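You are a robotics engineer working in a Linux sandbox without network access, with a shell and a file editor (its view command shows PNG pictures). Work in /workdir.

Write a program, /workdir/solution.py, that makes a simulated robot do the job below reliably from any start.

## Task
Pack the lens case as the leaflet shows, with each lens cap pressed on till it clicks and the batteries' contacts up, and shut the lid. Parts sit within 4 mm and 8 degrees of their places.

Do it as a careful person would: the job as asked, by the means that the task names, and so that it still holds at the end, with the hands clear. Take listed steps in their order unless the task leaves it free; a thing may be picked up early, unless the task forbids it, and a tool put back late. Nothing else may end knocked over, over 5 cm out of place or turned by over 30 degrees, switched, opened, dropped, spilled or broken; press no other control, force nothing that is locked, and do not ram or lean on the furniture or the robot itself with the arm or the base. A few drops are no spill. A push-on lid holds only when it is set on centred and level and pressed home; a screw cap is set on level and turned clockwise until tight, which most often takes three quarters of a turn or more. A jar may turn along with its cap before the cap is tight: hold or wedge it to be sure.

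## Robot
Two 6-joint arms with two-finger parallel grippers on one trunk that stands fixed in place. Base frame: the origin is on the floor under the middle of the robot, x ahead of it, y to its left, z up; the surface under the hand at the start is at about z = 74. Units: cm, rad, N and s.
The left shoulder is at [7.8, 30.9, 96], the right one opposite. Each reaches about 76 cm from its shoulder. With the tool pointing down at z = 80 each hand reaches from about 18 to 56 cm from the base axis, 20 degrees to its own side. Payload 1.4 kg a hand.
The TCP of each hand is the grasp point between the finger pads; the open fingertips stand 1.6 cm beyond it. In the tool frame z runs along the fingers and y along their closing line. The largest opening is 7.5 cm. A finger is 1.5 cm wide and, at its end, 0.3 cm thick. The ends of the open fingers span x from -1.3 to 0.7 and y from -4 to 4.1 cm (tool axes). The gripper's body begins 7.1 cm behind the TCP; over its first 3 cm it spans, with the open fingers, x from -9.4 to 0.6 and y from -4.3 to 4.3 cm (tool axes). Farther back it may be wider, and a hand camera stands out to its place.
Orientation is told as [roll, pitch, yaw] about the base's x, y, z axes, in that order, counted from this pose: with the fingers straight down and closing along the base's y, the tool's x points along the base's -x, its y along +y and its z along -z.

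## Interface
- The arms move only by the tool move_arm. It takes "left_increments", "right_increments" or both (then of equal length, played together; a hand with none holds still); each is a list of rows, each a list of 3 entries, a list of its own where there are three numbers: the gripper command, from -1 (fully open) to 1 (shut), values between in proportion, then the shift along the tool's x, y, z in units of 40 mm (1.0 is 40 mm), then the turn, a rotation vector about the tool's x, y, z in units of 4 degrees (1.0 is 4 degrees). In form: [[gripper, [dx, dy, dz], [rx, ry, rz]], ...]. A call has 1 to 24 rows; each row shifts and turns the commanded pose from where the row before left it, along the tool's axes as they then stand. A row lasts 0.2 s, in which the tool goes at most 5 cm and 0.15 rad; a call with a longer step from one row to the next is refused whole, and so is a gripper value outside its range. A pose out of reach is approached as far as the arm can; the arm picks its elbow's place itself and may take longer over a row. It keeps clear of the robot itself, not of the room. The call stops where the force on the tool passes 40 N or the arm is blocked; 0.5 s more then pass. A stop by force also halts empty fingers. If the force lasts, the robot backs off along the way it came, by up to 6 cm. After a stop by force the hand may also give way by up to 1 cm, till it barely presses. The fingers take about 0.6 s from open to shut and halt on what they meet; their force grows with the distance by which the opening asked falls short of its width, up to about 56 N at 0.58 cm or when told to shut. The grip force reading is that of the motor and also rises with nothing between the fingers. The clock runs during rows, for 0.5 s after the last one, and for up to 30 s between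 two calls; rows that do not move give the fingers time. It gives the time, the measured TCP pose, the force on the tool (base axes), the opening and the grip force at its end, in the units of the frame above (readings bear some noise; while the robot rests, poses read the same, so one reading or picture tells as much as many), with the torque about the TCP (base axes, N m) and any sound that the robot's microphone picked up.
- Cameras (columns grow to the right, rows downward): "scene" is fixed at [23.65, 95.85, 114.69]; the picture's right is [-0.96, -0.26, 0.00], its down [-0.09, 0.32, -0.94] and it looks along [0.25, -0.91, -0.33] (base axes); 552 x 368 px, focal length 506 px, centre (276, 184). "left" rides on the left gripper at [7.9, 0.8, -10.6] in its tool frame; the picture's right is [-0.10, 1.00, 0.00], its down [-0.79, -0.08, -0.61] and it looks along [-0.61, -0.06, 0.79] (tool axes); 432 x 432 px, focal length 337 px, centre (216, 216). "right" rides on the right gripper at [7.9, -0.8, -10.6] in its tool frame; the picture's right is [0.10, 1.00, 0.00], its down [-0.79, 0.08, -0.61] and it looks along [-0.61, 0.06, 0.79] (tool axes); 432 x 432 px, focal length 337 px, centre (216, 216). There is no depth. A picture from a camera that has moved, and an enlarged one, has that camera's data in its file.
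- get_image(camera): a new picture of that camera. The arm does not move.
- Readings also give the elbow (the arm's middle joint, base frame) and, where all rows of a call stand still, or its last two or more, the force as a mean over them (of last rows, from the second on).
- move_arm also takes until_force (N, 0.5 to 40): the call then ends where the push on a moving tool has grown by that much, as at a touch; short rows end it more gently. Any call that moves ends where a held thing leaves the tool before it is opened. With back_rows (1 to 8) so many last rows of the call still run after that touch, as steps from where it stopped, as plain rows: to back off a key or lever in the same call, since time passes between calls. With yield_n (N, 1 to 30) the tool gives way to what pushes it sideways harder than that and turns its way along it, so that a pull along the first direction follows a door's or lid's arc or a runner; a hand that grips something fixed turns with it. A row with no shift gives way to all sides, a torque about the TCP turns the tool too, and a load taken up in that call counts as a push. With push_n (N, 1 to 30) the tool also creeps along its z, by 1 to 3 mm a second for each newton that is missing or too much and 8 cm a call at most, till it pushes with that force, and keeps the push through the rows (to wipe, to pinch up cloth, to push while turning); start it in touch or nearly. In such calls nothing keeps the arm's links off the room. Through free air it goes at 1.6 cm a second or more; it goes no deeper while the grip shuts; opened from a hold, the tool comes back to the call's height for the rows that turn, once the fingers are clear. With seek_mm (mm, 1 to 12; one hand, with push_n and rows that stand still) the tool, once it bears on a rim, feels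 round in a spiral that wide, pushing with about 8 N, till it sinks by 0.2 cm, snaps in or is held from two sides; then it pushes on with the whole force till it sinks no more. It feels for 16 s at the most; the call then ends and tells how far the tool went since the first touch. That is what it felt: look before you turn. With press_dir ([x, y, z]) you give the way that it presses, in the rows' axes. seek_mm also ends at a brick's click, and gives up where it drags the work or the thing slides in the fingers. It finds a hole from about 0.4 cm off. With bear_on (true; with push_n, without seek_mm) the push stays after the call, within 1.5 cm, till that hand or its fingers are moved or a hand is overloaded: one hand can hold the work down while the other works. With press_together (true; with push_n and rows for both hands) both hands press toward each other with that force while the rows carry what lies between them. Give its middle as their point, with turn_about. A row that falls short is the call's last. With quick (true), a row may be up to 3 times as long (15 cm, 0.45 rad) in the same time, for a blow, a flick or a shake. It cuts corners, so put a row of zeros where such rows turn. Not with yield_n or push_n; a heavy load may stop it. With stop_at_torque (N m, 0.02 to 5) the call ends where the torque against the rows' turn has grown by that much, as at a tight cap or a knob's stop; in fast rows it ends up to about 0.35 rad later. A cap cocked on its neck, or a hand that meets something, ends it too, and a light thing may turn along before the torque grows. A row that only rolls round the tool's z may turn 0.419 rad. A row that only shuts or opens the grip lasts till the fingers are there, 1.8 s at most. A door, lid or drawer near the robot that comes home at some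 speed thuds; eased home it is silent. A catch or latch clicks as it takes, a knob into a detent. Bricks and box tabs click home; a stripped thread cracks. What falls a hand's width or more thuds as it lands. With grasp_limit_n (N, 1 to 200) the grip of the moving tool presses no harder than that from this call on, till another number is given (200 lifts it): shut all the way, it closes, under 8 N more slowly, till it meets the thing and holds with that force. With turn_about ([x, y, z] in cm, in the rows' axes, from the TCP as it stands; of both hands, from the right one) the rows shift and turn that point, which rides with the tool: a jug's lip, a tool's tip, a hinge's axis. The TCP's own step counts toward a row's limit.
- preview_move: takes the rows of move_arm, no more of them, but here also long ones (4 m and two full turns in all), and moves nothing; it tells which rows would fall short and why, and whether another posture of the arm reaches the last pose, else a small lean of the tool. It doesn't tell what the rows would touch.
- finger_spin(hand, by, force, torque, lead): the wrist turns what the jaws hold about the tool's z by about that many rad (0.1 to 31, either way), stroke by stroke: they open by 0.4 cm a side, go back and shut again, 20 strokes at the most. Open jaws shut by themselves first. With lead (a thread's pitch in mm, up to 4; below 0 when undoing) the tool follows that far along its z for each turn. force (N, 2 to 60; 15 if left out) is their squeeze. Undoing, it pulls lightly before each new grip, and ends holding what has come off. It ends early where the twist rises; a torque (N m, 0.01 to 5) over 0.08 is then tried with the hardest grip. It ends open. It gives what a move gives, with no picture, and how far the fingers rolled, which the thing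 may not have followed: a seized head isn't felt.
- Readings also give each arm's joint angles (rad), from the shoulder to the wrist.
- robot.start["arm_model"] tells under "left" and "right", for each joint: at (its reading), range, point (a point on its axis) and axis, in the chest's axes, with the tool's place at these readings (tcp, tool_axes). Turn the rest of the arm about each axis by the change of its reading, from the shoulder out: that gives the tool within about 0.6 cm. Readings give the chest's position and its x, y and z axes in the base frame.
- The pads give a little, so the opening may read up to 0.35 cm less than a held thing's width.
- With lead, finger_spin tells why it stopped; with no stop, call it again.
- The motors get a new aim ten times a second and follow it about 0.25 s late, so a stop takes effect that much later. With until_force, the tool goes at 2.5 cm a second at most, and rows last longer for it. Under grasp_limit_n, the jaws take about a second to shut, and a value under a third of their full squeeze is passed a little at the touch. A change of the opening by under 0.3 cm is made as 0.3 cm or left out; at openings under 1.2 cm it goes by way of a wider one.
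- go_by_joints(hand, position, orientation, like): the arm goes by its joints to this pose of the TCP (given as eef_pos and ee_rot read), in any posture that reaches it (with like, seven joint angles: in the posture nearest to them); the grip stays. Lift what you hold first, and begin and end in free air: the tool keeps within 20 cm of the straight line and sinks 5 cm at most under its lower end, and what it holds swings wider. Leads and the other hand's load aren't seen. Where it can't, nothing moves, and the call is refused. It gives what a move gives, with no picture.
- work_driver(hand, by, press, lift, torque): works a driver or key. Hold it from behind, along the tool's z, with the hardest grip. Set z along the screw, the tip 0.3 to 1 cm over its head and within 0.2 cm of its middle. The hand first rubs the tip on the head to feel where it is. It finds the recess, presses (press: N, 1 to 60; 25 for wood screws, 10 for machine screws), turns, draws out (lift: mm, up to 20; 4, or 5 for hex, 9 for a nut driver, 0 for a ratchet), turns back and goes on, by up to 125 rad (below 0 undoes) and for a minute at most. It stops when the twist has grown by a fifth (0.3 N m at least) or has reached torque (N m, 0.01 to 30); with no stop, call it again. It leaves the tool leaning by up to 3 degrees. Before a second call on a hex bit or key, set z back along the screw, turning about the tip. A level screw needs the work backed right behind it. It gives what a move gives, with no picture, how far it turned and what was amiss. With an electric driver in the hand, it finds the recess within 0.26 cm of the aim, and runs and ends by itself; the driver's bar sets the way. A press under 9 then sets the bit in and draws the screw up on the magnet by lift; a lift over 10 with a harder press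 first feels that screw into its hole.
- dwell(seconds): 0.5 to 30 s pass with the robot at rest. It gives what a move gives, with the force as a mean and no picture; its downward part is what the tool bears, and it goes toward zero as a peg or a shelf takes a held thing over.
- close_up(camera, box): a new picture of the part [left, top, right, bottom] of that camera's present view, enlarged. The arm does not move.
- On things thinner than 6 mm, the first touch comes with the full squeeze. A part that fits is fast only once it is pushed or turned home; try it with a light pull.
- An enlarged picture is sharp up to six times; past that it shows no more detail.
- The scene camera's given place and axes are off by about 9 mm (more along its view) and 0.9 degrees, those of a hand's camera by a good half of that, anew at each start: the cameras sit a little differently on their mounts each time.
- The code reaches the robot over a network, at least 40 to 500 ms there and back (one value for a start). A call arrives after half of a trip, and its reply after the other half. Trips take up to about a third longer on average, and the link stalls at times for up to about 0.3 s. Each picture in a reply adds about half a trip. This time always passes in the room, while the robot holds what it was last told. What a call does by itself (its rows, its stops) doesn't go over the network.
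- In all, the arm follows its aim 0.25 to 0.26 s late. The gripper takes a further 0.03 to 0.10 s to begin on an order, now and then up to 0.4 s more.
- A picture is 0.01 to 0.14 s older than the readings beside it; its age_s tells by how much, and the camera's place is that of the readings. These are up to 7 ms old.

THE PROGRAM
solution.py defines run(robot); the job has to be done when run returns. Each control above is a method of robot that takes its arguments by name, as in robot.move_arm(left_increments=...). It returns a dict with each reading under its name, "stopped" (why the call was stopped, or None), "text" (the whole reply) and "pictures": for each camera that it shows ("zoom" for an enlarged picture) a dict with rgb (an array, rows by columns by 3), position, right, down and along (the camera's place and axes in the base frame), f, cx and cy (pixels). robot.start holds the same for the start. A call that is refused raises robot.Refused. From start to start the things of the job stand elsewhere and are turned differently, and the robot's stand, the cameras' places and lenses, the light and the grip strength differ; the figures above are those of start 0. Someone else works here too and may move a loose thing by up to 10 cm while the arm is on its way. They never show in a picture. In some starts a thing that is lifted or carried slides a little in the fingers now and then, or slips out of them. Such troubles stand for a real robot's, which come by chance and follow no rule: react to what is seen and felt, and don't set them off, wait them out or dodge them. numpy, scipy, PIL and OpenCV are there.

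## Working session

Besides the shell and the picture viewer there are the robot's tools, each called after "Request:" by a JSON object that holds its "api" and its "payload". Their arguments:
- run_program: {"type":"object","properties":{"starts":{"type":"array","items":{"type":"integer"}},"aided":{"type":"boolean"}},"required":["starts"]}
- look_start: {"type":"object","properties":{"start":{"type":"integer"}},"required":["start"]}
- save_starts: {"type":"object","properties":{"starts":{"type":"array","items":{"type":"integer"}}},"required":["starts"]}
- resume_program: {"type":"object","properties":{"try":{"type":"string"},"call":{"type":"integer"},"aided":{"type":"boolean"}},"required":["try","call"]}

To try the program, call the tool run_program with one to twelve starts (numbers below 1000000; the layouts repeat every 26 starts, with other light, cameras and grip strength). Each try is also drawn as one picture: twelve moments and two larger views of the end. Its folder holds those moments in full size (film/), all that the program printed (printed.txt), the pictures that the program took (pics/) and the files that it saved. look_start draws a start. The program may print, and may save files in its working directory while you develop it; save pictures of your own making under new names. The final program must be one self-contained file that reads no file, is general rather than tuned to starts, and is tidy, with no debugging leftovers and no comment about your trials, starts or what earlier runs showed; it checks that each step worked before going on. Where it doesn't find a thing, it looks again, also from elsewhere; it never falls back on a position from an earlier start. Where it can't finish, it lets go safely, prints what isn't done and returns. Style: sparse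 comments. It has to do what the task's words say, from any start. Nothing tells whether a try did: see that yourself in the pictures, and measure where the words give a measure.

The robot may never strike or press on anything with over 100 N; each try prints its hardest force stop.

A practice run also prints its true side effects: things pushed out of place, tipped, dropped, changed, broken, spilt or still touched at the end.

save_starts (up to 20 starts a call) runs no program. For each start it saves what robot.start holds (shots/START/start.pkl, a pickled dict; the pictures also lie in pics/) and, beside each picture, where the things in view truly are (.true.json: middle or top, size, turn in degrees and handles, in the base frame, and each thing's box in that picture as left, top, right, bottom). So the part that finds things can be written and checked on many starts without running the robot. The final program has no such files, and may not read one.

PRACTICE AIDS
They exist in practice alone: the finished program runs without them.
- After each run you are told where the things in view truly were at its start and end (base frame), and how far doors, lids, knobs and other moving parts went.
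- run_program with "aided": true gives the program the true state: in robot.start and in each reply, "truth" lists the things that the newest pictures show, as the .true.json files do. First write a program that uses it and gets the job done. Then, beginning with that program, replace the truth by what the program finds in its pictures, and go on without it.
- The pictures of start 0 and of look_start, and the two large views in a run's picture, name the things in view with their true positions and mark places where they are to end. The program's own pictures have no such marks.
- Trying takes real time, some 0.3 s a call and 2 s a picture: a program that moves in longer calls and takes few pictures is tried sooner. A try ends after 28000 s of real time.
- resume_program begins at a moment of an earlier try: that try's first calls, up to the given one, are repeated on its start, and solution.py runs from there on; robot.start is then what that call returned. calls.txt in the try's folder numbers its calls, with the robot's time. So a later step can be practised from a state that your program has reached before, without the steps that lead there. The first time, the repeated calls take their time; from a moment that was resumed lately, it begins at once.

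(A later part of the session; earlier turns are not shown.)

```bash
cd /workdir; cat src/d_world.py
```

```text
# What is known of the table and of the arms' own errors.

class Calibration:
    """Kalman filter over the case's x, y and yaw and, for each arm, the errors of its joints, base and camera."""

    SIGMA = [0.01, 0.008, 0.008, 0.035, 0.025, 0.04] + [0.9, 0.35, 0.2, 0.003, 0.007, 1e-4] + [0.35, 0.35, 0.65] + [0.004] * 3
    BASE_TILT = -1 * DEG

    def __init__(self):
        self.x = np.zeros(39)
        self.forget()

    def forget(self):
        self.P = doubt(2, 2, 0.1, *self.SIGMA * 2)

    def errors(self, side, x=None):
        return (self.x if x is None else x)[12 - 9 * side:30 - 9 * side].reshape(3, 6)

    def base(self, side, x=None):
        foot = shift(6, 30 * side, 96)
        return foot @ from_twist(self.errors(side, x)[1]) @ turn(1, self.BASE_TILT) @ inv(foot)

    def tool(self, side, q, x=None):
        return self.base(side, x) @ fk(side, q + self.errors(side, x)[0])

    def joints(self, side, T):
        """The joint readings at which the tool truly is at T."""
        return ik(side, inv(self.base(side)) @ T) - self.errors(side)[0]

    def mount(self, side, x=None):
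        return camera_mount(side) @ from_twist(self.errors(side, x)[2])

    def case(self, x=None):
        return flat(*(self.x if x is None else x)[:3], FOAM)

    def put_case(self, pose, sigma):
        self.x[:3] = pose[0, 3], pose[1, 3], yaw_of(pose)
        self.P[:3, :] = self.P[:, :3] = 0
        self.P[:3, :3] = doubt(sigma, sigma, sigma / 15)

    def expect(self, side, relative):
        """A relative pose as the filter expects it, its derivative by the state, and its covariance."""
        T, H = relative(self.x), np.zeros((6, len(self.x)))
        for k in np.r_[:3, 12 - 9 * side:30 - 9 * side]:
            H[:, k] = to_twist(inv(T) @ relative(self.x + 1e-4 * np.eye(len(self.x))[k])) / 1e-4
        joints = H[:, 12 - 9 * side:18 - 9 * side]
        return T, H, H @ self.P @ H.T + 0.0022 ** 2 * joints @ joints.T + doubt(0.03, 0.03, 0.05, 0.002, 0.002, 0.002)

    def learn(self, expected, fit):
        T, H, S = expected
        change, gain = to_twist(inv(T) @ fit.pose), self.P @ H.T @ np.linalg.inv(S)
        if change @ np.linalg.solve(S, change) > 60:
            return False
        self.x += gain @ change
        self.P -= gain @ (S - fit.doubt) @ gain.T
        return True


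def peaks(poses, scores, apart, count, least):
    chosen = []
    while len(chosen) < count and len(scores) and scores.max() > least:
        chosen.append(poses[scores.argmax()])
        far = norm(poses[:, :2, 3] - chosen[-1][:2, 3]) > apart
        poses, scores = poses[far], scores[far]
    return chosen


def best_near(view, model, pose, half, step, yaws, gap):
    x, y, yaw = grid(span(half, step), span(half, step), yaws)
    poses = pose @ flat(x, y, yaw, 0)
    scores = match(view, model, poses, gap)
    return poses[scores.argmax()], scores.max()


class World:
    def __init__(self):
        self.calibration = Calibration()
        self.parts = make_parts()
        self.rack = Thing('rack', '', (13, 7.2, 2), rack_edges(0.4), rack_edges(1.6), 0.8, np.pi)
        self.leaflet, self.table, self.case_known, self.lid, self.empty = None, None, False, LID_OPEN, []
        # How far the case may have gone since it was last seen.
        self.adrift = 0.0

    @property
    def case(self):
        return self.calibration.case()

    def solids(self, skip=(), case=None, lid=None):
        case = self.case if case is None else case
        solids = [t.solid(None if t.seat is None else case @ t.seat) for t in self.parts + [self.rack]
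                  if t.pose is not None and t not in skip]
        if self.case_known:
            solids += case_solids(case, self.lid if lid is None else lid)
        if self.leaflet is not None:
            solids += [Solid(self.leaflet @ SHEET, (-21, 21), (-15, 15), (-1, 0.1), owner='leaflet'),
                       Solid(self.leaflet, (-21, 21), (11, 19.5), (0, 20), owner='leaflet')]
        return [s for s in solids if s.owner not in skip]

    def leaflet_outline(self):
        if self.leaflet is None:
            return np.zeros((0, 4))
        x, y = grid(span(21, 1.5), (-0.5, 8))
        return np.c_[apply(self.leaflet, np.c_[x, y, 0 * x])[:, :2], 0 * x + 0.5, 3.5 + 2 * y]

    def in_sight(self, eye, points, skip=(), margin=0.1, solids=None):
        clear = np.ones(points.shape[:-1], bool)
        for solid in self.solids(skip) if solids is None else solids:
            clear &= ~solid.blocks(eye, points, margin)
        return clear

    def unhidden(self, view, model, pose, skip):
        clear = self.in_sight(view.pose[:3, 3], apply(pose, model.place), skip)
        return Edges(model.rows[clear]) if clear.sum() > 8 else None

    def visible(self, view, thing, pose):
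        """The thing's edges that nothing hides; the rack's go together with those of the filters in it."""
        model = self.unhidden(view, thing.model, pose, (thing,))
        for part in self.racked() if model and thing is self.rack else ():
            own = part.pose is not None and self.unhidden(view, part.model, part.pose, (part,))
            model = Edges(model.rows, own.moved(part.slot)) if own else model
        return model

    def see_fingers(self, view):
        """Finds how the camera sits on its mount, from the outline of the open fingers."""
        side = view.arm.side
        expected = self.calibration.expect(side, lambda x: inv(self.calibration.mount(side, x)))
        poses = shift(*grid(span(1.6, 0.08), span(1.6, 0.08), span(2.4, 0.24))) @ expected[0]
        start = poses[match(view, FINGER_EDGES, view.pose @ poses, 0.1).argmax()]
        fit = Fit(view, FINGER_EDGES, start, (0.3, 0.2, 0.1, 0.08), expected[2], expected[0])
        return fit.support > 0.7 and self.calibration.learn(expected, fit)

    def see_case(self, view):
        """Fits the case near where it is expected. Gives its pose as this picture has it, or None."""
        cal, side = self.calibration, view.arm.side
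        if self.shown(view) < 18:
            return None
        expected = cal.expect(side, lambda x: inv(cal.tool(side, view.q, x) @ cal.mount(side, x)) @ cal.case(x))
        T, _, S = expected
        model = self.unhidden(view, CASE_EDGES, self.case, ('case',))
        unsure = np.sqrt(max(S[0, 0], S[1, 1]))
        start, _ = best_near(view, model, self.case, min(3 * unsure + 0.5, 5), 0.25,
                             span(min(3 * np.sqrt(S[5, 5]), 0.2), 0.025), 0.22)
        fit = Fit(view, model, inv(view.pose) @ start, (0.5, 0.3, 0.15, 0.08)[int(unsure < 0.4):], S, T)
        labels = (model.step[fit.index].sum(1) > 0).sum()
        clear = fit.support > 0.55 and labels >= (30 if unsure > 0.5 else 12) or fit.support > 0.8 and unsure < 0.5
        return fit.world if clear and fit.count >= 16 and cal.learn(expected, fit) else None

    def search_case(self, views):
        """Looks for the coloured labels anywhere, and tries the case at every turn about each."""
        guesses, before, known = [], self.case, self.case_known
        for view in views:
            spots = self.spots(view, FOAM, 0.45, 0, ())
            for colour, at in (('green', (LENSES['green'][2], 0.7)), ('blue', (FILTERS['blue'], -7.34))):
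                blob = Edges(marking(circle(0, 0, 0, 0.6, 8), ON_TABLE[colour]))
                for spot in peaks(spots, match(view, blob, spots, 0.55), 2.5, 4, 0.3):
                    x, y, yaw = grid(span(0.7, 0.7), [0], span(np.pi, 3 * DEG))
                    poses = spot @ turn(2, yaw) @ shift(x - at[0], y - at[1])
                    pose = poses[match(view, CASE_EDGES, poses, 0.35).argmax()]
                    guesses.append((view, *best_near(view, CASE_EDGES, pose, 0.6, 0.3, span(3 * DEG, 1.5 * DEG), 0.3)))
        for view, pose, score in sorted(guesses, key=lambda g: -g[2])[:6]:
            self.calibration.put_case(pose, 2.0)
            self.case_known = True
            if score > 0.25 and self.see_case(view) is not None:
                return True
        self.calibration.put_case(before, 2.0)
        self.case_known = known
        return False

    def calibrate(self, views, fingers):
        """The second round starts afresh from the first one's result, so that an early misfit doesn't stay."""
        for again in (False, True):
            if again:
                self.calibration.forget()
                for view in fingers:
                    self.see_fingers(view)
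            for view in sorted(views, key=self.shown, reverse=True):
                self.see_case(view)

    def shown(self, view):
        clear = self.in_sight(view.pose[:3, 3], apply(self.case, CASE_EDGES.place), ('case',))
        return (clear & np.isfinite(view.colours(self.case, CASE_EDGES.place)[:, 0])).sum()

    def spots(self, view, z, step, height, solids, around=None, within=0.0):
        """Places on the table whose point at this height the picture shows."""
        x, y = grid(np.arange(21, 82, step), np.arange(-62, 62, step))
        points = np.c_[x, y, 0 * x + z + height]
        if around is not None:
            points = points[norm(points[:, :2] - around[:2]) < within]
        eye = view.pose[:3, 3]
        uv = view.pixels(apply(inv(view.pose), points))
        keep = np.all((uv > 0) & (uv < view.size - 1), 1) & (norm(points - eye) < 62)
        points, uv = points[keep], uv[keep].astype(int)
        points = points[np.isfinite(view.log[uv[:, 1], uv[:, 0], 0])]
        for solid in solids:
            points = points[~solid.blocks(eye, points) & (solid.distance(points - [0, 0, height - 0.5]) > 0.8)]
        return shift(points[:, 0], points[:, 1], z)

    def search_leaflet(self, views):
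        model, views = leaflet_edges(), [view.without(case_solids(self.case)) for view in views]
        x, y, yaw = grid(np.arange(48, 82, 1.2), np.arange(-55, 56, 1.6), np.radians(np.arange(-126, -53, 6)))
        poses = flat(x, y, yaw)
        for gap, half, step in ((1.2, 1.6, 0.4), (0.6, 0.6, 0.2), (0.4, 0, 1)):
            total, middles = np.zeros(len(poses)), (poses @ [5, 3.4, 6.6, 1])[:, :3]
            for view in views:
                near = np.flatnonzero(np.all(np.abs(view.pixels(apply(inv(view.pose), middles)) - view.centre) < 230, 1))
                total[near] += np.maximum(match(view, model, poses[near], gap) - 0.3, 0)
            best = poses[total.argmax()]
            x, y, yaw = grid(span(half, step), span(half, step), span(3 * half * DEG, 3 * step * DEG))
            poses = best @ flat(x, y, yaw, 0)
        self.leaflet = best if total.max() > 0.7 else None

    def measure_table(self, views):
        """Bounds within which there surely is table: its front edge as seen, else as far as things stand on it."""
        corners = np.vstack([s.corners() for s in self.solids(('lid', 'leaflet'))])[:, :2]
        self.table = np.array([corners.min(0), corners.max(0)])
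        y, xs = span(50, 2), np.arange(14, self.table[0, 0] + 1.5, 0.4)
        edge = Edges(marking((np.c_[0 * y, y, 0 * y], EY, -EX), (-1, -0.2, 0.6)))
        scores = sum(match(view, edge, flat(xs, 0), 0.5) for view in views)
        if scores.max() > 2.5:
            self.table[0, 0] = xs[scores.argmax()]

    def fit_standing(self, view, thing, pose, hue=0.3):
        """Fits a thing that stands upright at about this pose; None if the picture doesn't show it there."""
        model = self.visible(view, thing, pose)
        if model is None:
            return None
        fit = Fit(view, model, inv(view.pose) @ pose, (0.3, 0.15, 0.08),
                  doubt(0.5, 0.5, 0.15, 0.008, 0.008, 0.1 if thing.period else 0.001))
        fit.seen *= len(model.rows) / len(thing.model.rows)
        if fit.seen < 0.3 or fit.count < 10 or not thing.painted(view, model, fit, hue):
            return None
        fit.thing, fit.view = thing, view
        # A narrow gap tells a thing's sharp edges from the soft ones of a patch of light.
        sharp = match(view, model, fit.world[None], max(0.04, 1.5 * norm(fit.pose[:3, 3]) / view.f))[0]
        fit.merit = max(sharp, 0) * fit.support * min(fit.seen + 0.2, 1)
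        return fit

    def refit(self, view, thing, pose, within):
        model = self.visible(view, thing, pose)
        if model is None:
            return None
        for step in (within / 7, within / 30):
            pose, _ = best_near(view, model, pose, 7 * step, step, span(step * bool(thing.period), step / 4), max(step, 0.1))
        fit = self.fit_standing(view, thing, pose, 0.55)
        if fit and thing.close is not thing.model:
            # Against sunlit table a pale part's outline steps the other way.
            fit.merit = max(fit.merit, fit.support * match(view, thing.close, fit.world[None], 0.05)[0] - 0.15)
        return fit

    def sightings(self, view, things, around=None, within=0.0):
        """Every place where this picture seems to show one of these things."""
        found, spots = [], {}
        big = [s for s in self.solids() if isinstance(s.owner, str)]
        for thing in {t.name: t for t in things}.values():
            step = 1.1 * thing.gap
            if thing.kind not in spots:
                spots[thing.kind] = self.spots(view, TABLE, step, 0.8 * thing.size[2], big, around, within)
            poses = thing.plausible(view, spots[thing.kind])
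            many = 1 if thing.colour in ('red', 'green') else 3
            for pose in peaks(poses, match(view, thing.rough, poses, thing.gap), 2.5, many, 0.3):
                pose, score = best_near(view, thing.model, pose, step, step / 3, span(0.12 * bool(thing.period), 0.04), 0.17)
                found.append(self.fit_standing(view, thing, pose) if score > 0.25 else None)
        return [fit for fit in found if fit and fit.merit > 0.15]

    def assign(self, fits, things):
        """Gives the things, the surest first, the places on which their sightings agree; yields each with its votes."""
        fits = list(fits)
        while True:
            solids, names = self.solids(), [t.name for t in things if t.pose is None]
            fits = [f for f in fits if f.thing.name in names and not self.proved_empty(f.world[:3, 3])
                    and all(s.distance(f.world[:3, 3] + EZ * 0.7) > 0.3 * f.thing.size[1] for s in solids)]
            groups = [[g for g in fits if g.thing.name == f.thing.name and norm(g.world[:2, 3] - f.world[:2, 3]) < 1.2]
                      for f in fits]
            votes = [sum(g.merit ** 3 for g in group) for group in groups]
            if not fits or max(votes) < 0.1:
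                return
            group = groups[int(np.argmax(votes))]
            best = max(group, key=lambda f: f.merit / norm(f.pose[:3, 3]))
            thing = next(t for t in things if t.name == best.thing.name and t.pose is None)
            thing.pose = level(best.world, TABLE)
            yield thing, max(votes)
            fits = [f for f in fits if f not in group]
            if thing is self.rack and thing.pose is not None:
                self.fill_rack([f.view for f in group])

    def proved_empty(self, point):
        return sum(norm(point[:2] - place) < 1.5 for place in self.empty) >= 2

    def floor(self, points):
        return np.where(case_solids(self.case)[0].distance(points * [1, 1, 0] + (FOAM - 1) * EZ) < 0, FOAM - 0.15, TABLE)

    def without_others(self, view, part):
        """The picture without the other parts, except for a cap's own lens, on which it may lie."""
        return view.without([s for s in self.solids(self.mates(part)) if s.owner in self.parts])

    def mates(self, part):
        return [part] + [p for p in self.parts if part.kind == 'cap' and p.colour == part.colour and p.seat is not None]

    def tumbled_scores(self, view, part, middles, attitudes):
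        """For each place of the part's middle and each attitude, how well the picture shows it so."""
        model = part.any_side(12)
        chunks = [shift(*chunk.T)[:, None] @ attitudes for chunk in np.array_split(middles, len(middles) // 40 + 1)]
        return np.vstack([match(view, model, poses.reshape(-1, 4, 4), 0.4).reshape(poses.shape[:2]) for poses in chunks])

    def tumbled_poses(self, view, part, middle, within):
        """The likely poses of a part whose middle shows near this point, with their scores."""
        across = apply(view.pose, np.c_[tuple(grid(span(within, 0.35), span(within, 0.35), [0]))]) - view.pose[:3, 3]
        scores = self.tumbled_scores(view, part, middle + across, part.attitudes())
        poses, chosen = shift(*(middle + across)[scores.argmax(0)].T) @ part.attitudes(), []
        # Poses in which the part could lie still on a level surface come first.
        for pose in poses[np.argsort(-scores.max(0) - 0.2 * is_square(poses))]:
            if len(chosen) < 36 and not any(is_square(pose) == is_square(other) and lean_of(inv(pose) @ other) < 0.4
                                            and (not part.period or abs(pose[:3, 0] @ other[:3, 0]) > 0.9) for other in chosen):
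                chosen.append(pose)
        return climb(view, part.any_side(24), np.array(chosen), part.middle,
                     [(0.3, 0.12), (0.2, 0.08), (0.15, 0.06), (0.1, 0.04), (0.08, 0.03), (0.06, 0.02)])

    def grounded(self, view, part, poses):
        """The poses moved along the line of sight till the part touches the surface under it."""
        middles = (poses @ part.middle)[..., :3, 3]
        rays = middles - view.pose[:3, 3]
        return shift(*(rays.T * (self.floor(middles) - part.lowest(poses)) / rays.T[2])) @ poses

    def tumbled_sightings(self, view, part, within):
        """Poses near its last place in which this picture seems to show the part, the likeliest first."""
        standing = self.sightings(view, [part], part.last_pose[:3, 3], within) if part.kind != 'filter' else []
        found = [(0.5 + fit.merit, fit.world) for fit in standing]
        view, solids = self.without_others(view, part), [s for s in self.solids() if isinstance(s.owner, str)]
        spots = np.vstack([self.spots(view, floor, 0.55, part.size.min() / 3 + 0.8, solids[floor > TABLE:],
                                      part.last_pose[:3, 3], within) for floor in (TABLE, FOAM - 0.15)])[:, :3, 3]
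        spots, attitudes = spots[spots[:, 2] == self.floor(spots)], part.attitudes()
        attitudes = (shift(z=-part.lowest(attitudes)) @ attitudes)[is_square(attitudes) | (not part.period)]
        if len(spots):
            rough = self.tumbled_scores(view, part, spots, attitudes)
            middles, pale = shift(*spots.T) @ attitudes[rough.argmax(1)] @ part.middle, part.kind == 'battery'
            for middle in peaks(middles, rough.max(1), 3 - pale, 6 + 6 * pale, 0.3):
                # With all attitudes to choose from, a battery's plain outline would fit any shadow.
                poses, scores = climb(view, part.any_side(12), np.array([middle @ inv(part.middle)] * 2), part.middle,
                                      [(0.35, 0.12), (0.28, 0.08), (0.22, 0.05)]) if pale \
                    else self.tumbled_poses(view, part, middle[:3, 3], 0.35)
                found.append((scores.max(), self.grounded(view, part, poses[scores.argmax()])))
        return [pose for score, pose in sorted(found, key=lambda f: -f[0]) if score > 0.5]

    def make_out(self, views, part):
        """Finds how the part lies from close pictures taken from different sides; says if they agree on it."""
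        if part.kind == 'battery' and lean_of(part.pose) < 0.1:
            fits = [self.refit(view, part, part.pose, 1.2) for view in views]
            if all(fit and fit.merit > 0.4 for fit in fits):
                self.lay(part, fits[-1].world)
                return True
        views = [self.without_others(view, part) for view in views]
        poses, scores = self.tumbled_poses(views[0], part, (part.pose @ part.middle)[:3, 3], 2.1)
        best = np.argsort(-scores)[:18]
        poses = np.vstack([poses, self.grounded(views[0], part, poses[best])])
        found, scores = [poses], [np.r_[scores, scores[best]]]
        for view in views[1:]:
            poses, score = climb(view, part.any_side(24), poses, part.middle,
                                 [(0.7, 0), (0.4, 0), (0.25, 0.01), (0.12, 0.01), (0.08, 0.01), (0.06, 0.01)])
            found, scores = found + [poses], scores + [score]
        merit = (np.mean(scores, 0) + np.min(scores, 0)) / 2 * self.can_rest(part, poses)
        best = np.argmax(merit + 0.05 * is_square(poses))
        pose, marked = poses[best], True
        if part.kind == 'battery':
            ends = part.middle @ turn(0, np.array([0, np.pi])) @ inv(part.middle)
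            marks = sum(match(view, battery_marks(), seen[best] @ ends, 0.07) for view, seen in zip(views, found))
            pose, marked = pose @ ends[marks.argmax()], marks.max() > 0.12
        if merit[best] < 0.48 or not (marked and part.shows_paint(views[-1], pose)):
            return False
        lower = self.grounded(views[-1], part, pose)
        self.lay(part, lower if is_square(pose) and abs((lower - pose)[2, 3]) < 1.1 else pose)
        return True

    def can_rest(self, part, poses):
        """Which poses lie square on the table or the foam, or else have something near to lean on."""
        middles = (poses @ part.middle)[:, :3, 3]
        propped = np.min([s.distance(middles) for s in self.solids((part,))], 0) < norm(part.size) / 2 + 0.5
        return propped | (is_square(poses) | (lean_of(poses) < 0.12)) & (np.abs(part.lowest(poses) - self.floor(middles)) < 1.5)

    def lay(self, part, pose):
        """Takes a part to be at this pose, and to rest on the surface under it if it nearly does."""
        if part.period:
            pose = min(pose @ twins(part), key=lean_of)
        elif abs(pose[2, 2]) < 0.99:
            pose = pose @ turn(2, np.arctan2(pose[2, 1], pose[2, 0]))
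        upright = lean_of(pose) < 0.12
        racked = upright and part.kind == 'filter' and self.rack.pose is not None and self.rack.solid().distance(pose[:3, 3]) < 0
        floor = TABLE + RACK_FLOOR if racked else self.floor((pose @ part.middle)[:3, 3])
        rests = (is_square(pose) or upright) and abs(part.lowest(pose) - floor) < 0.9
        part.tumbled = not (rests and upright and floor < FOAM - 1)
        part.pose = shift(z=rests * (floor - part.lowest(pose))) @ pose if part.tumbled else level(pose, floor)
        part.slot = inv(self.rack.pose) @ part.pose if racked and not part.tumbled else None

    def refit_tumbled(self, view, part, within):
        view, model = self.without_others(view, part), part.any_side(48)
        model = self.unhidden(view, model, part.pose, (part, *self.parts)) or model
        poses, scores = climb(view, model, part.pose[None].repeat(6, 0), part.middle,
                              [(within / 2, 0.04), (0.3, 0.04), (0.15, 0.03), (0.1, 0.02)])
        pose, square = poses[scores.argmax()], is_square(part.pose)
        # The distance is taken more from what was known than from the size in the picture.
        ray = (pose @ part.middle)[:3, 3] - view.pose[:3, 3]
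        pose = shift(*ray / ray[2] * (part.pose @ part.middle - pose @ part.middle)[2, 3]) @ pose
        fit = Fit(view, model, inv(view.pose) @ pose, (0.25, 0.15, 0.08),
                  outer_doubt(pose, 0.4, 0.4, *((0.15, 0.002, 0.002) if square else (0.3, 0.04, 0.04)), 0.06))
        return fit if fit.support > 0.55 and fit.count > 20 else None

    def seated(self, view, part, seat):
        """Whether the picture shows the part in this seat rather than raised out of it or not at all."""
        pose, model = self.case @ seat, part.close
        x, y, z = grid(span(0.48, 0.08), span(0.48, 0.08), np.arange(-0.3, DEPTH + 0.3, 0.1))
        scores = match(view, self.unhidden(view, model, pose, (part,)) or model, pose @ shift(x, y, z), 0.08)
        return scores[z < 0.65].max() > max(0.5, scores.max() - 0.08)

    def fill_rack(self, views):
        """Tells the filters in the rack's three slots apart by how warm their colour is.
        A rack that is found anew is taken to have turned as little as its shape allows."""
        pose, before = self.rack.pose, self.rack.last_pose
        if before is not None:
            return self.move(self.rack, pose @ turn(2, np.pi * (pose[:3, 0] @ before[:3, 0] < 0)))
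        top, slots = np.c_[tuple(grid([0], span(2, 0.5), [4.95]))], shift(RACK_SLOTS, 0, RACK_FLOOR)
        logs = [np.vstack([view.colours(pose @ slot, top) for view in views]) for slot in slots]
        warmth = [np.nan_to_num(log[:, 0] - log[:, 2]).sum() / (np.isfinite(log[:, 0]).sum() + 1) for log in logs]
        for colour, slot in zip(('blue', 'grey', 'orange'), slots[np.argsort(warmth)]):
            self.part('filter', colour).slot = slot
        self.move(self.rack, pose)

    def racked(self):
        return [p for p in self.parts if p.slot is not None]

    def move(self, thing, pose):
        """Notes a thing's new pose, or with None that it has gone."""
        for part in self.racked() if thing is self.rack else ():
            part.pose = None if pose is None else pose @ part.slot
        thing.last_pose, thing.pose = thing.pose if pose is None else thing.last_pose, pose

    def missing(self):
        return [t for t in self.loose() + [self.rack] if t.pose is None and t.slot is None]

    def loose(self, kind=None):
        return [p for p in self.parts if p.seat is None and kind in (None, p.kind)]

    def free_seats(self, part):
        return [seat for seat in part.seats() if not any(np.array_equal(seat, p.seat) for p in self.parts)]

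    def part(self, kind, colour):
        return next(p for p in self.parts if (p.kind, p.colour) == (kind, colour))
```

```bash
cd /workdir; cat runs/060_start117/log.txt | cut -c1-200 | head -70; ls runs/060_start117; cat dev/full.py dev/dbg.py
```

```text
[71 137s]   refit white cap m0.09 s0.32 moved [ 0.22  1.44 -0.02]
[75 146s]   refit white cap m0.18 s0.43 moved [0.01 1.23 0.01]
[78 149s]   refit white cap m0.20 s0.50 moved [ 0.3  -0.25  0.02]
[82 158s]   refit white cap m0.13 s0.48 moved [0.09 0.04 0.01]
[85 162s]   refit white cap m0.13 s0.53 moved [0.7  1.32 0.03]
[89 172s]   refit white cap m0.04 s0.23 moved [-0.17  0.72 -0.06]
[96 192s]   refit white cap NONE
[100 200s]   refit white cap m0.24 s0.53 moved [-0.26  0.22  0.06]
[104 208s]   refit white cap m0.32 s0.57 moved [-0.13  0.33  0.05]
[104 208s]   search True [('white cap', 14.68)] leaflet True
[104 208s]   table [ 20.   -42.92  75.48  44.57] cal [-0.21  0.49  0.46 -0.11 -1.17 -2.17 -0.21  0.04 -0.36 -0.08 -0.55 -0.   -0.03 -0.01 -0.08  0.2   0.04 -0.2   0.11  0.89 -0.38  1.97  1.04  3.36  0
  0.22 -0.3   0.16]
[104 208s] MOVE yellow lens left tilt 8 8 lean 0 0 cost 1.1 from [48.19 41.96] err 0.44 SEAT
[108 218s]   refit yellow lens m0.88 s0.94 moved [0.1  0.03 0.07]
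[117 229s]   hold s0.97 n69 w4.41 shift [ 0.03  0.01 -0.04] turn [ 0.03 -0.3  -0.01]
[121 236s]   hold s0.90 n64 w4.41 shift [ 0.01  0.01 -0.  ] turn [ 0.15 -0.15 -0.02]
[121 236s]   sight elbow 0.86 est [-0.01 -0.06  7.21] TRUE [-0.03  0.02  7.2 ] yaw 0 tilt [1]
[124 238s]   hold s0.82 n60 w4.41 shift [0.   0.01 0.03] turn [-0.03 -1.6   0.  ]
[124 238s]   sight elbow 0.94 est [0.29 0.1  4.06] TRUE [0.09 0.09 4.1 ] yaw 0 tilt [1]
[127 245s]   IN True h -0.08 [ 1.3 -0.1  2.8] TRUE [ 0.05 -0.1   0.  ] yaw 0 tilt [1]
[131 249s]   seat True TRUE [ 0.07 -0.01  0.  ] yaw 0 tilt [0]
[131 249s] MOVE red lens left tilt 0 0 lean 0 0 cost 1.2 from [28.62 23.73] err 0.05 SEAT
[134 255s]   refit red lens NONE
[134 255s] !! the red lens is not where it was thought to be
[134 255s] RECOVER
[142 268s]   refit red lens m0.71 s0.87 moved [ 0.09 -0.39 -0.15]
[142 268s]   search True [('white cap', 14.68)] leaflet True
[142 268s]   search True [('white cap', 14.68)] leaflet True
[142 268s] MOVE green lens left tilt 16 16 lean 0 0 cost 1.3 from [39.96 42.22] err 0.34 SEAT
[145 273s]   refit green lens m0.88 s0.94 moved [ 0.08  0.27 -0.01]
[150 280s]   hold s0.99 n75 w3.99 shift [0.02 0.01 0.02] turn [ 0.23 -0.29 -0.06]
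[153 288s] DROPPED green lens row 7 of 32 at [39.67 33.04 83.85] lean 1
[153 288s] !! the green lens has slipped out
[153 288s] RECOVER
[154 289s]   search True [('green lens', 'none'), ('white lens', 1.07), ('white cap', 14.68)] leaflet True
[156 293s]   sightings green lens [([37.8, 33.3, 76.7], 0), ([37.6, 32.4, 76.9], 4)] TRUE [([37.5, 33.0, 76.7], 0)]
[160 305s]   totals [np.float64(0.72)]
[160 305s]   make_out True ([37.7, 33.0, 76.8], 0) tumbled False TRUE [([37.5, 33.0, 76.7], 0)]
[160 305s]   search True [('white lens', 1.07), ('white cap', 14.68)] leaflet True
[160 305s] MOVE white lens left tilt 0 0 lean 0 0 cost 3.5 from [33.89 33.11] err 1.07 aside [29.67 20.18]
[163 313s]   refit white lens m0.78 s0.91 moved [-0.58  0.85 -0.07]
[163 313s] !! the white lens has moved
[163 313s] RECOVER
[166 317s] MOVE green lens left tilt 16 16 lean 0 0 cost 1.3 from [37.71 32.99] err 0.24 SEAT
[169 320s]   refit green lens m0.82 s0.97 moved [ 0.2   0.12 -0.09]
[176 329s]   hold s0.75 n55 w3.99 shift [-0.03  0.01  0.02] turn [-0.17 -0.27  0.05]
[180 338s]   hold s0.92 n67 w3.99 shift [-0.01  0.01 -0.04] turn [ 0.   -0.12 -0.  ]
[180 338s]   sight elbow 0.62 est [-0.46 -0.17  6.91] TRUE [-0.48 -0.13  6.9 ] yaw 0 tilt [1]
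[183 340s]   hold s0.80 n57 w3.99 shift [-0.01  0.01 -0.05] turn [ 0.16 -1.49 -0.05]
[183 340s]   sight elbow 0.71 est [ 0.1  -0.    4.04] TRUE [0.07 0.05 4.  ] yaw 0 tilt [0]
[186 347s]   IN True h -0.01 [-1.9  1.7  1. ] TRUE [ 0.05 -0.04  0.  ] yaw 0 tilt [1]
[190 351s]   seat True TRUE [ 0.05 -0.04  0.  ] yaw 0 tilt [0]
[190 351s] MOVE red lens left tilt 8 8 lean 0 0 cost 1.5 from [24.59 29.24] err 0.08 SEAT
[194 361s]   refit red lens m0.63 s0.81 moved [ 0.03  0.1  -0.12]
[199 368s]   hold s0.98 n60 w4.79 shift [0.03 0.02 0.03] turn [0.35 0.16 0.05]
[202 374s]   hold s0.81 n47 w4.79 shift [0.04 0.01 0.08] turn [-0.01 -2.57 -0.  ]
[202 374s]   sight elbow 0.96 est [ 0.28 -0.2   6.82] TRUE [ 0.02 -0.26  6.8 ] yaw 0 tilt [1]
[205 376s]   hold s0.73 n40 w4.79 shift [0.04 0.03 0.06] turn [ 0.21 -2.5   0.03]
[205 376s]   sight elbow 0.95 est [0.15 0.05 4.  ] TRUE [-0.03 -0.04  3.8 ] yaw 0 tilt [3]
[209 383s]   IN True h 0.03 [ 2.2 -0.8  2.8] TRUE [-0.05 -0.14 -0.1 ] yaw 0 tilt [3]
[213 387s]   seat True TRUE [-0.15 -0.12  0.  ] yaw 0 tilt [0]
[213 387s] MOVE white lens left tilt 32 32 lean 0 0 cost 2.9 from [33.31 33.96] err 0.56 SEAT
[216 394s]   refit white lens m0.73 s0.91 moved [-0.1  -0.04 -0.02]
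[221 401s]   hold s0.85 n66 w3.57 shift [-0.03  0.02  0.05] turn [ 0.13 -0.17 -0.08]
[224 407s]   hold s0.90 n70 w3.57 shift [-0.04  0.02  0.06] turn [ 0.03 -0.44 -0.02]
[224 407s]   sight elbow 0.73 est [-0.23  0.05  6.49] TRUE [-0.24  0.08  6.5 ] yaw 0 tilt [0]
[227 409s]   hold s0.83 n64 w3.57 shift [-0.06  0.02  0.08] turn [ 0.23 -1.02 -0.14]
[227 409s]   sight elbow 0.77 est [ 0.09 -0.06  4.14] TRUE [-0.05  0.04  4.1 ] yaw 0 tilt [1]
[233 418s]   IN True h -0.04 [ 0.  -0.2  1.4] TRUE [0.05 0.02 0.  ] yaw 0 tilt [1]
[237 422s]   seat True TRUE [-0.05  0.04  0.  ] yaw 0 tilt [0]
calls.txt
dbg
film
film.png
log.txt
pics
printed.txt
solution.py
state104.pkl
state131.pkl
state142.pkl
state160.pkl
state166.pkl
state190.pkl
state213.pkl
state237.pkl
state262.pkl
state283.pkl
state312.pkl
state334.pkl
state337.pkl
state339.pkl
state340.pkl
state341.pkl
state342.pkl
trace.txt
truth.jsonl
views
def _tilt(T): return round(np.degrees(np.arccos(np.clip(-T[2,2],-1,1))))
def _nm(s,m):
    if m is None: return
    if isinstance(m,Drag): log('MOVE drag',m.arm.name,m.pocket,m.way,m.length,'from',s.world.case[:2,3],round(yaw_of(s.world.case)/DEG),'to',m.poses[-1][:2,3],round(yaw_of(m.poses[-1])/DEG))
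    elif isinstance(m,Swing): log('MOVE lid',m.arm.name,round(m.goal/DEG),round(m.cost,1),m.way)
    else: log('MOVE',m.part.name,m.arm.name,'tilt',_tilt(m.part.pose@m.grip),_tilt(m.pose@m.grip),'lean',round(lean_of(m.part.pose)/DEG),round(lean_of(m.pose)/DEG),'cost',round(m.cost,1),'from',m.part.pose[:2,3],'err',true_err(m.part),'SEAT' if m.seat is not None else f'aside {m.pose[:2,3]}')
_next=Packer.next_move
def _n(s):
    save_state(s);m=_next(s);_nm(s,m);return m
Packer.next_move=_n
def _truth(part,seat):
    if 'lens case' not in SPY.truth or not true_poses(part): return ''
    P=min([inv(true_case()@seat)@P for P in true_poses(part)],key=lambda P:norm(P[:3,3]))
    return f"TRUE {P[:3,3]} yaw {round(wrap(yaw_of(P),np.pi)/DEG) if part.period else 0} tilt {[t['tilt'] for t in SPY.truth[tname(part)]]}"
def _ins(s,r,arm,target,height): log('  IN',r,f'h {height():.2f}',arm.force,_truth(arm.held,s.move.seat))
traced(Hands,'slide_in',_ins);traced(Hands,'press_on',_ins)
traced(Hands,'sight',lambda s,r,arm,seat:log('  sight','elbow %.2f'%(arm.q[2]-BEND),'est',(inv(r)@arm.tool@arm.hold)[:3,3],_truth(arm.held,seat)))
traced(Hands,'see_lid',lambda s,r,arm:log('  lid',round(s.world.lid/DEG,1),[t['now'] for t in SPY.truth.get('lens case lid',[])]))
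traced(Lookout,'find_case',lambda s,r:log('  case',s.world.case[:2,3],round(yaw_of(s.world.case)/DEG),(true_case()[:2,3],round(yaw_of(true_case())/DEG)) if SPY.truth else ''))
traced(Lookout,'search',lambda s,r,*a,**k:log('  search',r,[(t.name,true_err(t)) for t in s.world.parts+[s.world.rack] if t.seat is None and (true_err(t) in('none',) or true_err(t)!='?' and true_err(t)>0.7)],'leaflet',s.world.leaflet is not None))
def _seat(s,r,view,part,seat):
    snap(view,[(part.close,inv(view.pose)@s.case@seat,[])],f'seat {r}');dump(view,'seat',part=part.name,seat=seat)
    log(f'  seat {r}',_truth(part,seat))
traced(World,'seated',_seat)
def _tt(part):
    G=JOB.world.case@inv(true_case()) if 'lens case' in SPY.truth else shift()
    return [(apply(G,np.array([t['centre']]))[0].round(1).tolist(),t['tilt']) for t in SPY.truth.get(tname(part),[])]
def _pp(part,T): return ((T@part.middle)[:3,3].round(1).tolist(),round(lean_of(T)/DEG))
def _ts(s,r,view,part,within):
    snap(view,[(part.any_side(24),inv(view.pose)@T,[]) for T in r],'fallen '+part.name);dump(view,'fallen',part=part.name,last=part.last_pose,within=within)
    log('  sightings',part.name,[_pp(part,T) for T in r],'TRUE',_tt(part))
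traced(World,'tumbled_sightings',_ts)
_mo=World.make_out
def _m(s,views,part):
    guess=part.pose;r=_mo(s,views,part);log('  totals',[round(match(s.without_others(v,part),part.any_side(24),part.pose[None],0.048)[0],2) for v in views[-1:]])
    for v in views: snap(v,[(part.any_side(24),inv(v.pose)@part.pose,[])],f'fallzoom {r}');dump(v,'fallzoom',part=part.name,guess=guess)
    log('  make_out',r,_pp(part,part.pose),'tumbled',part.tumbled,'TRUE',_tt(part));return r
World.make_out=_m
def _rt(s,r,view,part,within):
    f=getattr(view,'last',None);snap(view,[(part.any_side(48),inv(view.pose)@(r.world if r else part.pose),[])],f'refitT {r.support if r else 0:.2f}');dump(view,'refitT',part=part.name)
    log('  refitT',(round(r.support,2),r.count,_pp(part,r.world)) if r else None,'was',_pp(part,part.pose),'TRUE',_tt(part))
traced(World,'refit_tumbled',_rt)
traced(World,'measure_table',lambda s,r,v:log('  table',s.table.ravel(),'cal',s.calibration.x[3:]*np.tile([57.3]*6+[1,1,1,57.3,57.3,57.3]*2,2)))
_rec=Packer.recover
def _r(s,a):
    if not a.parked: log('RECOVER')
    _rec(s,a)
Packer.recover=_r
_run=run
def run(robot):
    global SPY,JOB
    SPY=Spy(robot);init=Packer.__init__
    def new(s,r):
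        global JOB
        init(s,r);JOB=s
    Packer.__init__=new
    if RESUME:
        j=load_state(Packer,robot,RESUME);Packer.__new__=lambda c,r:j;Packer.__init__=lambda s,r:None;j.survey=lambda:None
    try: _run(SPY)
    except Exception: _tb.print_exc(file=_sys.stdout)
    log('END cpu',round(_time.process_time()))
import sys as _sys
RESUME=None
_print=print
def print(*a,**k):
    if 'file' not in k and SPY is not None: log('!!',*a)
    if a and isinstance(a[0],Exception) and not isinstance(a[0],Trouble): log('!! BUG',_tb.format_exc())
    _print(*a,**k)
_look=Arm.look
def _lk(s,*a):
    n=SPY.n;v=_look(s,*a)
    if SPY.n>n+1: log('  retook',(SPY.n-n-1)//2,'elbow %.2f'%(s.q[2]-BEND))
    return v
Arm.look=_lk
# ---- development appendix ----
import json as _json, time as _time, pickle as _pickle, traceback as _tb, os as _os
np.set_printoptions(precision=2,suppress=True,linewidth=200)
class Spy:
    def __init__(s,r): s.r=r;s.start=r.start;s.Refused=r.Refused;s.n=0;s.t=0;s.truth={};s.last=r.start;s.note(r.start)
    def note(s,x):
        s.now=x.get('truth') or getattr(s,'now',[])
        new={}
        if x.get('truth'): print(_json.dumps([s.n,s.t,[{k:t[k] for k in('name','centre','yaw','tilt','foot_top_z','now') if k in t} for t in x['truth']]]),file=open('truth.jsonl','a'))
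        for t in x.get('truth') or []: new.setdefault(t['name'],[]).append(t)
        for n,l in new.items():
            s.truth[n]=l+[o for o in s.truth.get(n,[]) if n=='camera battery' and len(l)<2 and norm(np.subtract(o['centre'],l[0]['centre']))>3][:1]
    def __getattr__(s,name):
        def f(**k):
            x=getattr(s.r,name)(**k);s.n+=1;s.t=x.get('t',s.t);s.note(x)
            if 't' in x: s.last=x
            if name!='get_image' and name!='close_up' and JOB is not None:
                for a in JOB.arms:
                    if a.name+'_increments' in k:
                        c=copy.copy(a);c.read(x);rows=k[a.name+'_increments']
                        print(s.n,round(s.t,1),a.name,len(rows),'at',c.tool[:3,3],'off',fk(a.side,c.q)[:3,3]-a.aim[:3,3],'F',c.force,'w',c.width,{q:v for q,v in k.items() if 'incr' not in q},file=open('trace.txt','a'))
                        odd=[l for l in x['text'].splitlines() if not l.startswith(('t:','left_','right_','chest','left joints allow','right joints allow'))]
                        print('      q',c.q,'lead',a.lead,' | '.join(odd)[:600],file=open('trace.txt','a'))
            for l in x['text'].splitlines():
                if any(w in l.lower() for w in('sound','heard','click','thud','left the','slip')): log('TEXT',l[:200])
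            if x.get('stopped'): log('STOP',x['stopped'][:130])
            if x.get('pictures'): s.pic=list(x['pictures'].values())[0]
            return x
        return f
SPY=None;JOB=None
def log(*a): print(f'[{SPY.n} {SPY.t:.0f}s]',*a,file=open('log.txt','a'))
def tname(t): return {'lens':f'{t.colour}-ringed lens','cap':f'{t.colour} lens cap','battery':'camera battery','rack':'filter rack','filter':f'{t.colour} filter'}[t.kind]
def true_case():
    c=SPY.truth['lens case'][0];return flat(*c['centre'][:2],c['yaw']*DEG,FOAM)@shift(y=1.3)
def true_poses(t): return [flat(*x['centre'][:2],x['yaw']*DEG,x['foot_top_z'][0]) for x in SPY.truth.get(tname(t),[])]
def true_err(t):
    if t.pose is None: return 'none'
    if not true_poses(t) or 'lens case' not in SPY.truth: return '?'
    G=JOB.world.case@inv(true_case());return round(float(min(norm((G@P)[:2,3]-t.pose[:2,3]) for P in true_poses(t))),2)
_vi=View.__init__
def _v(s,p,a): _vi(s,p,a);s.rgb=np.asarray(p['rgb']);s.n=SPY.n
View.__init__=_v
def snap(v,items,tag):
    im=np.ascontiguousarray((255*(v.rgb/255.)**.7).astype(np.uint8));im[np.isnan(v.log[...,0])&(np.indices(im.shape[:2]).sum(0)%12==0)]=0
    for m,T,idx in items:
        for pts,col in((m.place[m.facing(inv(T)[:3,3])],(255,0,255)),(m.place[idx] if len(idx) else m.place[:0],(0,255,255))):
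            uv=v.pixels(apply(T,pts))
            for p in uv[np.isfinite(uv[:,0])]:
                if abs(p).max()<3000: cv2.circle(im,(int((p[0]-.5)*16),int((p[1]-.5)*16)),14,col,-1,16,4)
    cv2.putText(im,f'{v.n} {tag}',(4,424),0,0.5,(255,255,0),1,16);_os.makedirs('dbg',exist_ok=True);cv2.imwrite(f'dbg/{v.n:04d}_{tag.split()[0]}.jpg',im[...,::-1])
_fi=Fit.__init__
def _f(s,view,model,*a,**k): _fi(s,view,model,*a,**k);s.model=model;view.last=s
Fit.__init__=_f
def traced(cls,name,after):
    old=getattr(cls,name)
    def new(s,*a,**k):
        r=old(s,*a,**k);after(s,r,*a,**k);return r
    setattr(cls,name,new)
def _refit(s,r,view,thing,pose,within):
    f=getattr(view,'last',None);tag=f'refit {thing.name} '+(f'm{r.merit:.2f} s{r.support:.2f} moved {r.world[:3,3]-pose[:3,3]}' if r else 'NONE')
    snap(view,[(f.model,f.pose,f.index)] if f else [],tag);log(' ',tag);dump(view,'refit',part=thing.name,pose=pose,within=within)
traced(World,'refit',_refit)
def save_state(j,fn=None):
    w=j.world;_pickle.dump(dict(x=w.calibration.x,P=w.calibration.P,leaflet=w.leaflet,lid=w.lid,table=w.table,things=[(t.pose,t.seat) for t in w.parts+[w.rack]],extra=[(t.slot,t.tumbled,t.last_pose) for t in w.parts+[w.rack]],truth=SPY.truth,n=SPY.n,
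        lens={a.name:a.lens for a in j.arms},grip=[a.grip for a in j.arms],more={k:getattr(j,k,None) for k in('hopeful','peeked')}),open(fn or f'state{SPY.n}.pkl','wb'))
def load_state(cls,robot,fn):
    global SPY,JOB
    S=_pickle.load(open(fn,'rb'));SPY=Spy(robot);SPY.start=dict(robot.start,pictures={h:robot.get_image(camera=h)['pictures'][h] for h in('left','right')});SPY.n=S['n'];SPY.truth=S['truth'];JOB=j=cls(SPY);w=j.world
    w.calibration.x,w.calibration.P,w.leaflet,w.lid,w.case_known=S['x'],S['P'],S['leaflet'],S['lid'],True
    w.table=S.get('table',np.array([[25.,-40],[70,40]]))
    for t,(p,k) in zip(w.parts+[w.rack],S['things']):
        t.pose=p;t.seat=None if k is None or k is False else min(t.seats(),key=lambda a:norm((w.case@a-p)[:2,3])) if k is True else k
    for t,e in zip(w.parts+[w.rack],S.get('extra',[])): t.slot,t.tumbled,t.last_pose=e
    for a,g in zip(j.arms,S['grip']): a.grip=g
    j.__dict__.update(S.get('more',{}))
    return j
def dump(v,tag,**k):
    _os.makedirs('views',exist_ok=True);w=JOB.world
    _pickle.dump(dict(png=cv2.imencode('.jpg',v.rgb,[cv2.IMWRITE_JPEG_QUALITY,97,cv2.IMWRITE_JPEG_SAMPLING_FACTOR,0x111111])[1],f=v.f,centre=v.centre,q=v.q,width=v.width,side=v.arm.side,x=w.calibration.x.copy(),truth=SPY.now,known=SPY.truth,things=[(t.pose,t.seat) for t in w.parts+[w.rack]],extra=[(t.slot,t.tumbled,t.last_pose) for t in w.parts+[w.rack]],leaflet=w.leaflet,lid=w.lid,**k),open(f'views/{v.n:04d}_{tag}.pkl','wb'))
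_ch=Hands.check_hold
def _check(s,arm,view=None):
    old=arm.hold;view=view or s.view(arm,arm.held.solid(arm.tool@arm.hold).corners(0.6));r=_ch(s,arm,view);f=view.last;new=arm.hold
    snap(view,[(f.model,f.pose,f.index)],f'hold s{f.support:.2f} n{f.count}');dump(view,'hold',part=arm.held.name,first=arm.first_hold,old=old,new=new)
    d=to_twist(shift(z=-1.1)@new@inv(arm.first_hold)@shift(z=1.1))
    log(f'  hold s{f.support:.2f} n{f.count} w{arm.width} shift',d[:3],'turn',d[3:]/DEG);return r
Hands.check_hold=_check
_sc=World.see_case
def _see(s,view):
    r=_sc(s,view)
    if s.table is not None: dump(view,'case',case=r)
    if s.table is not None and r is None: log('  case unseen, shown',s.shown(view),_sys._getframe(1).f_code.co_name)
    return r
World.see_case=_see
```

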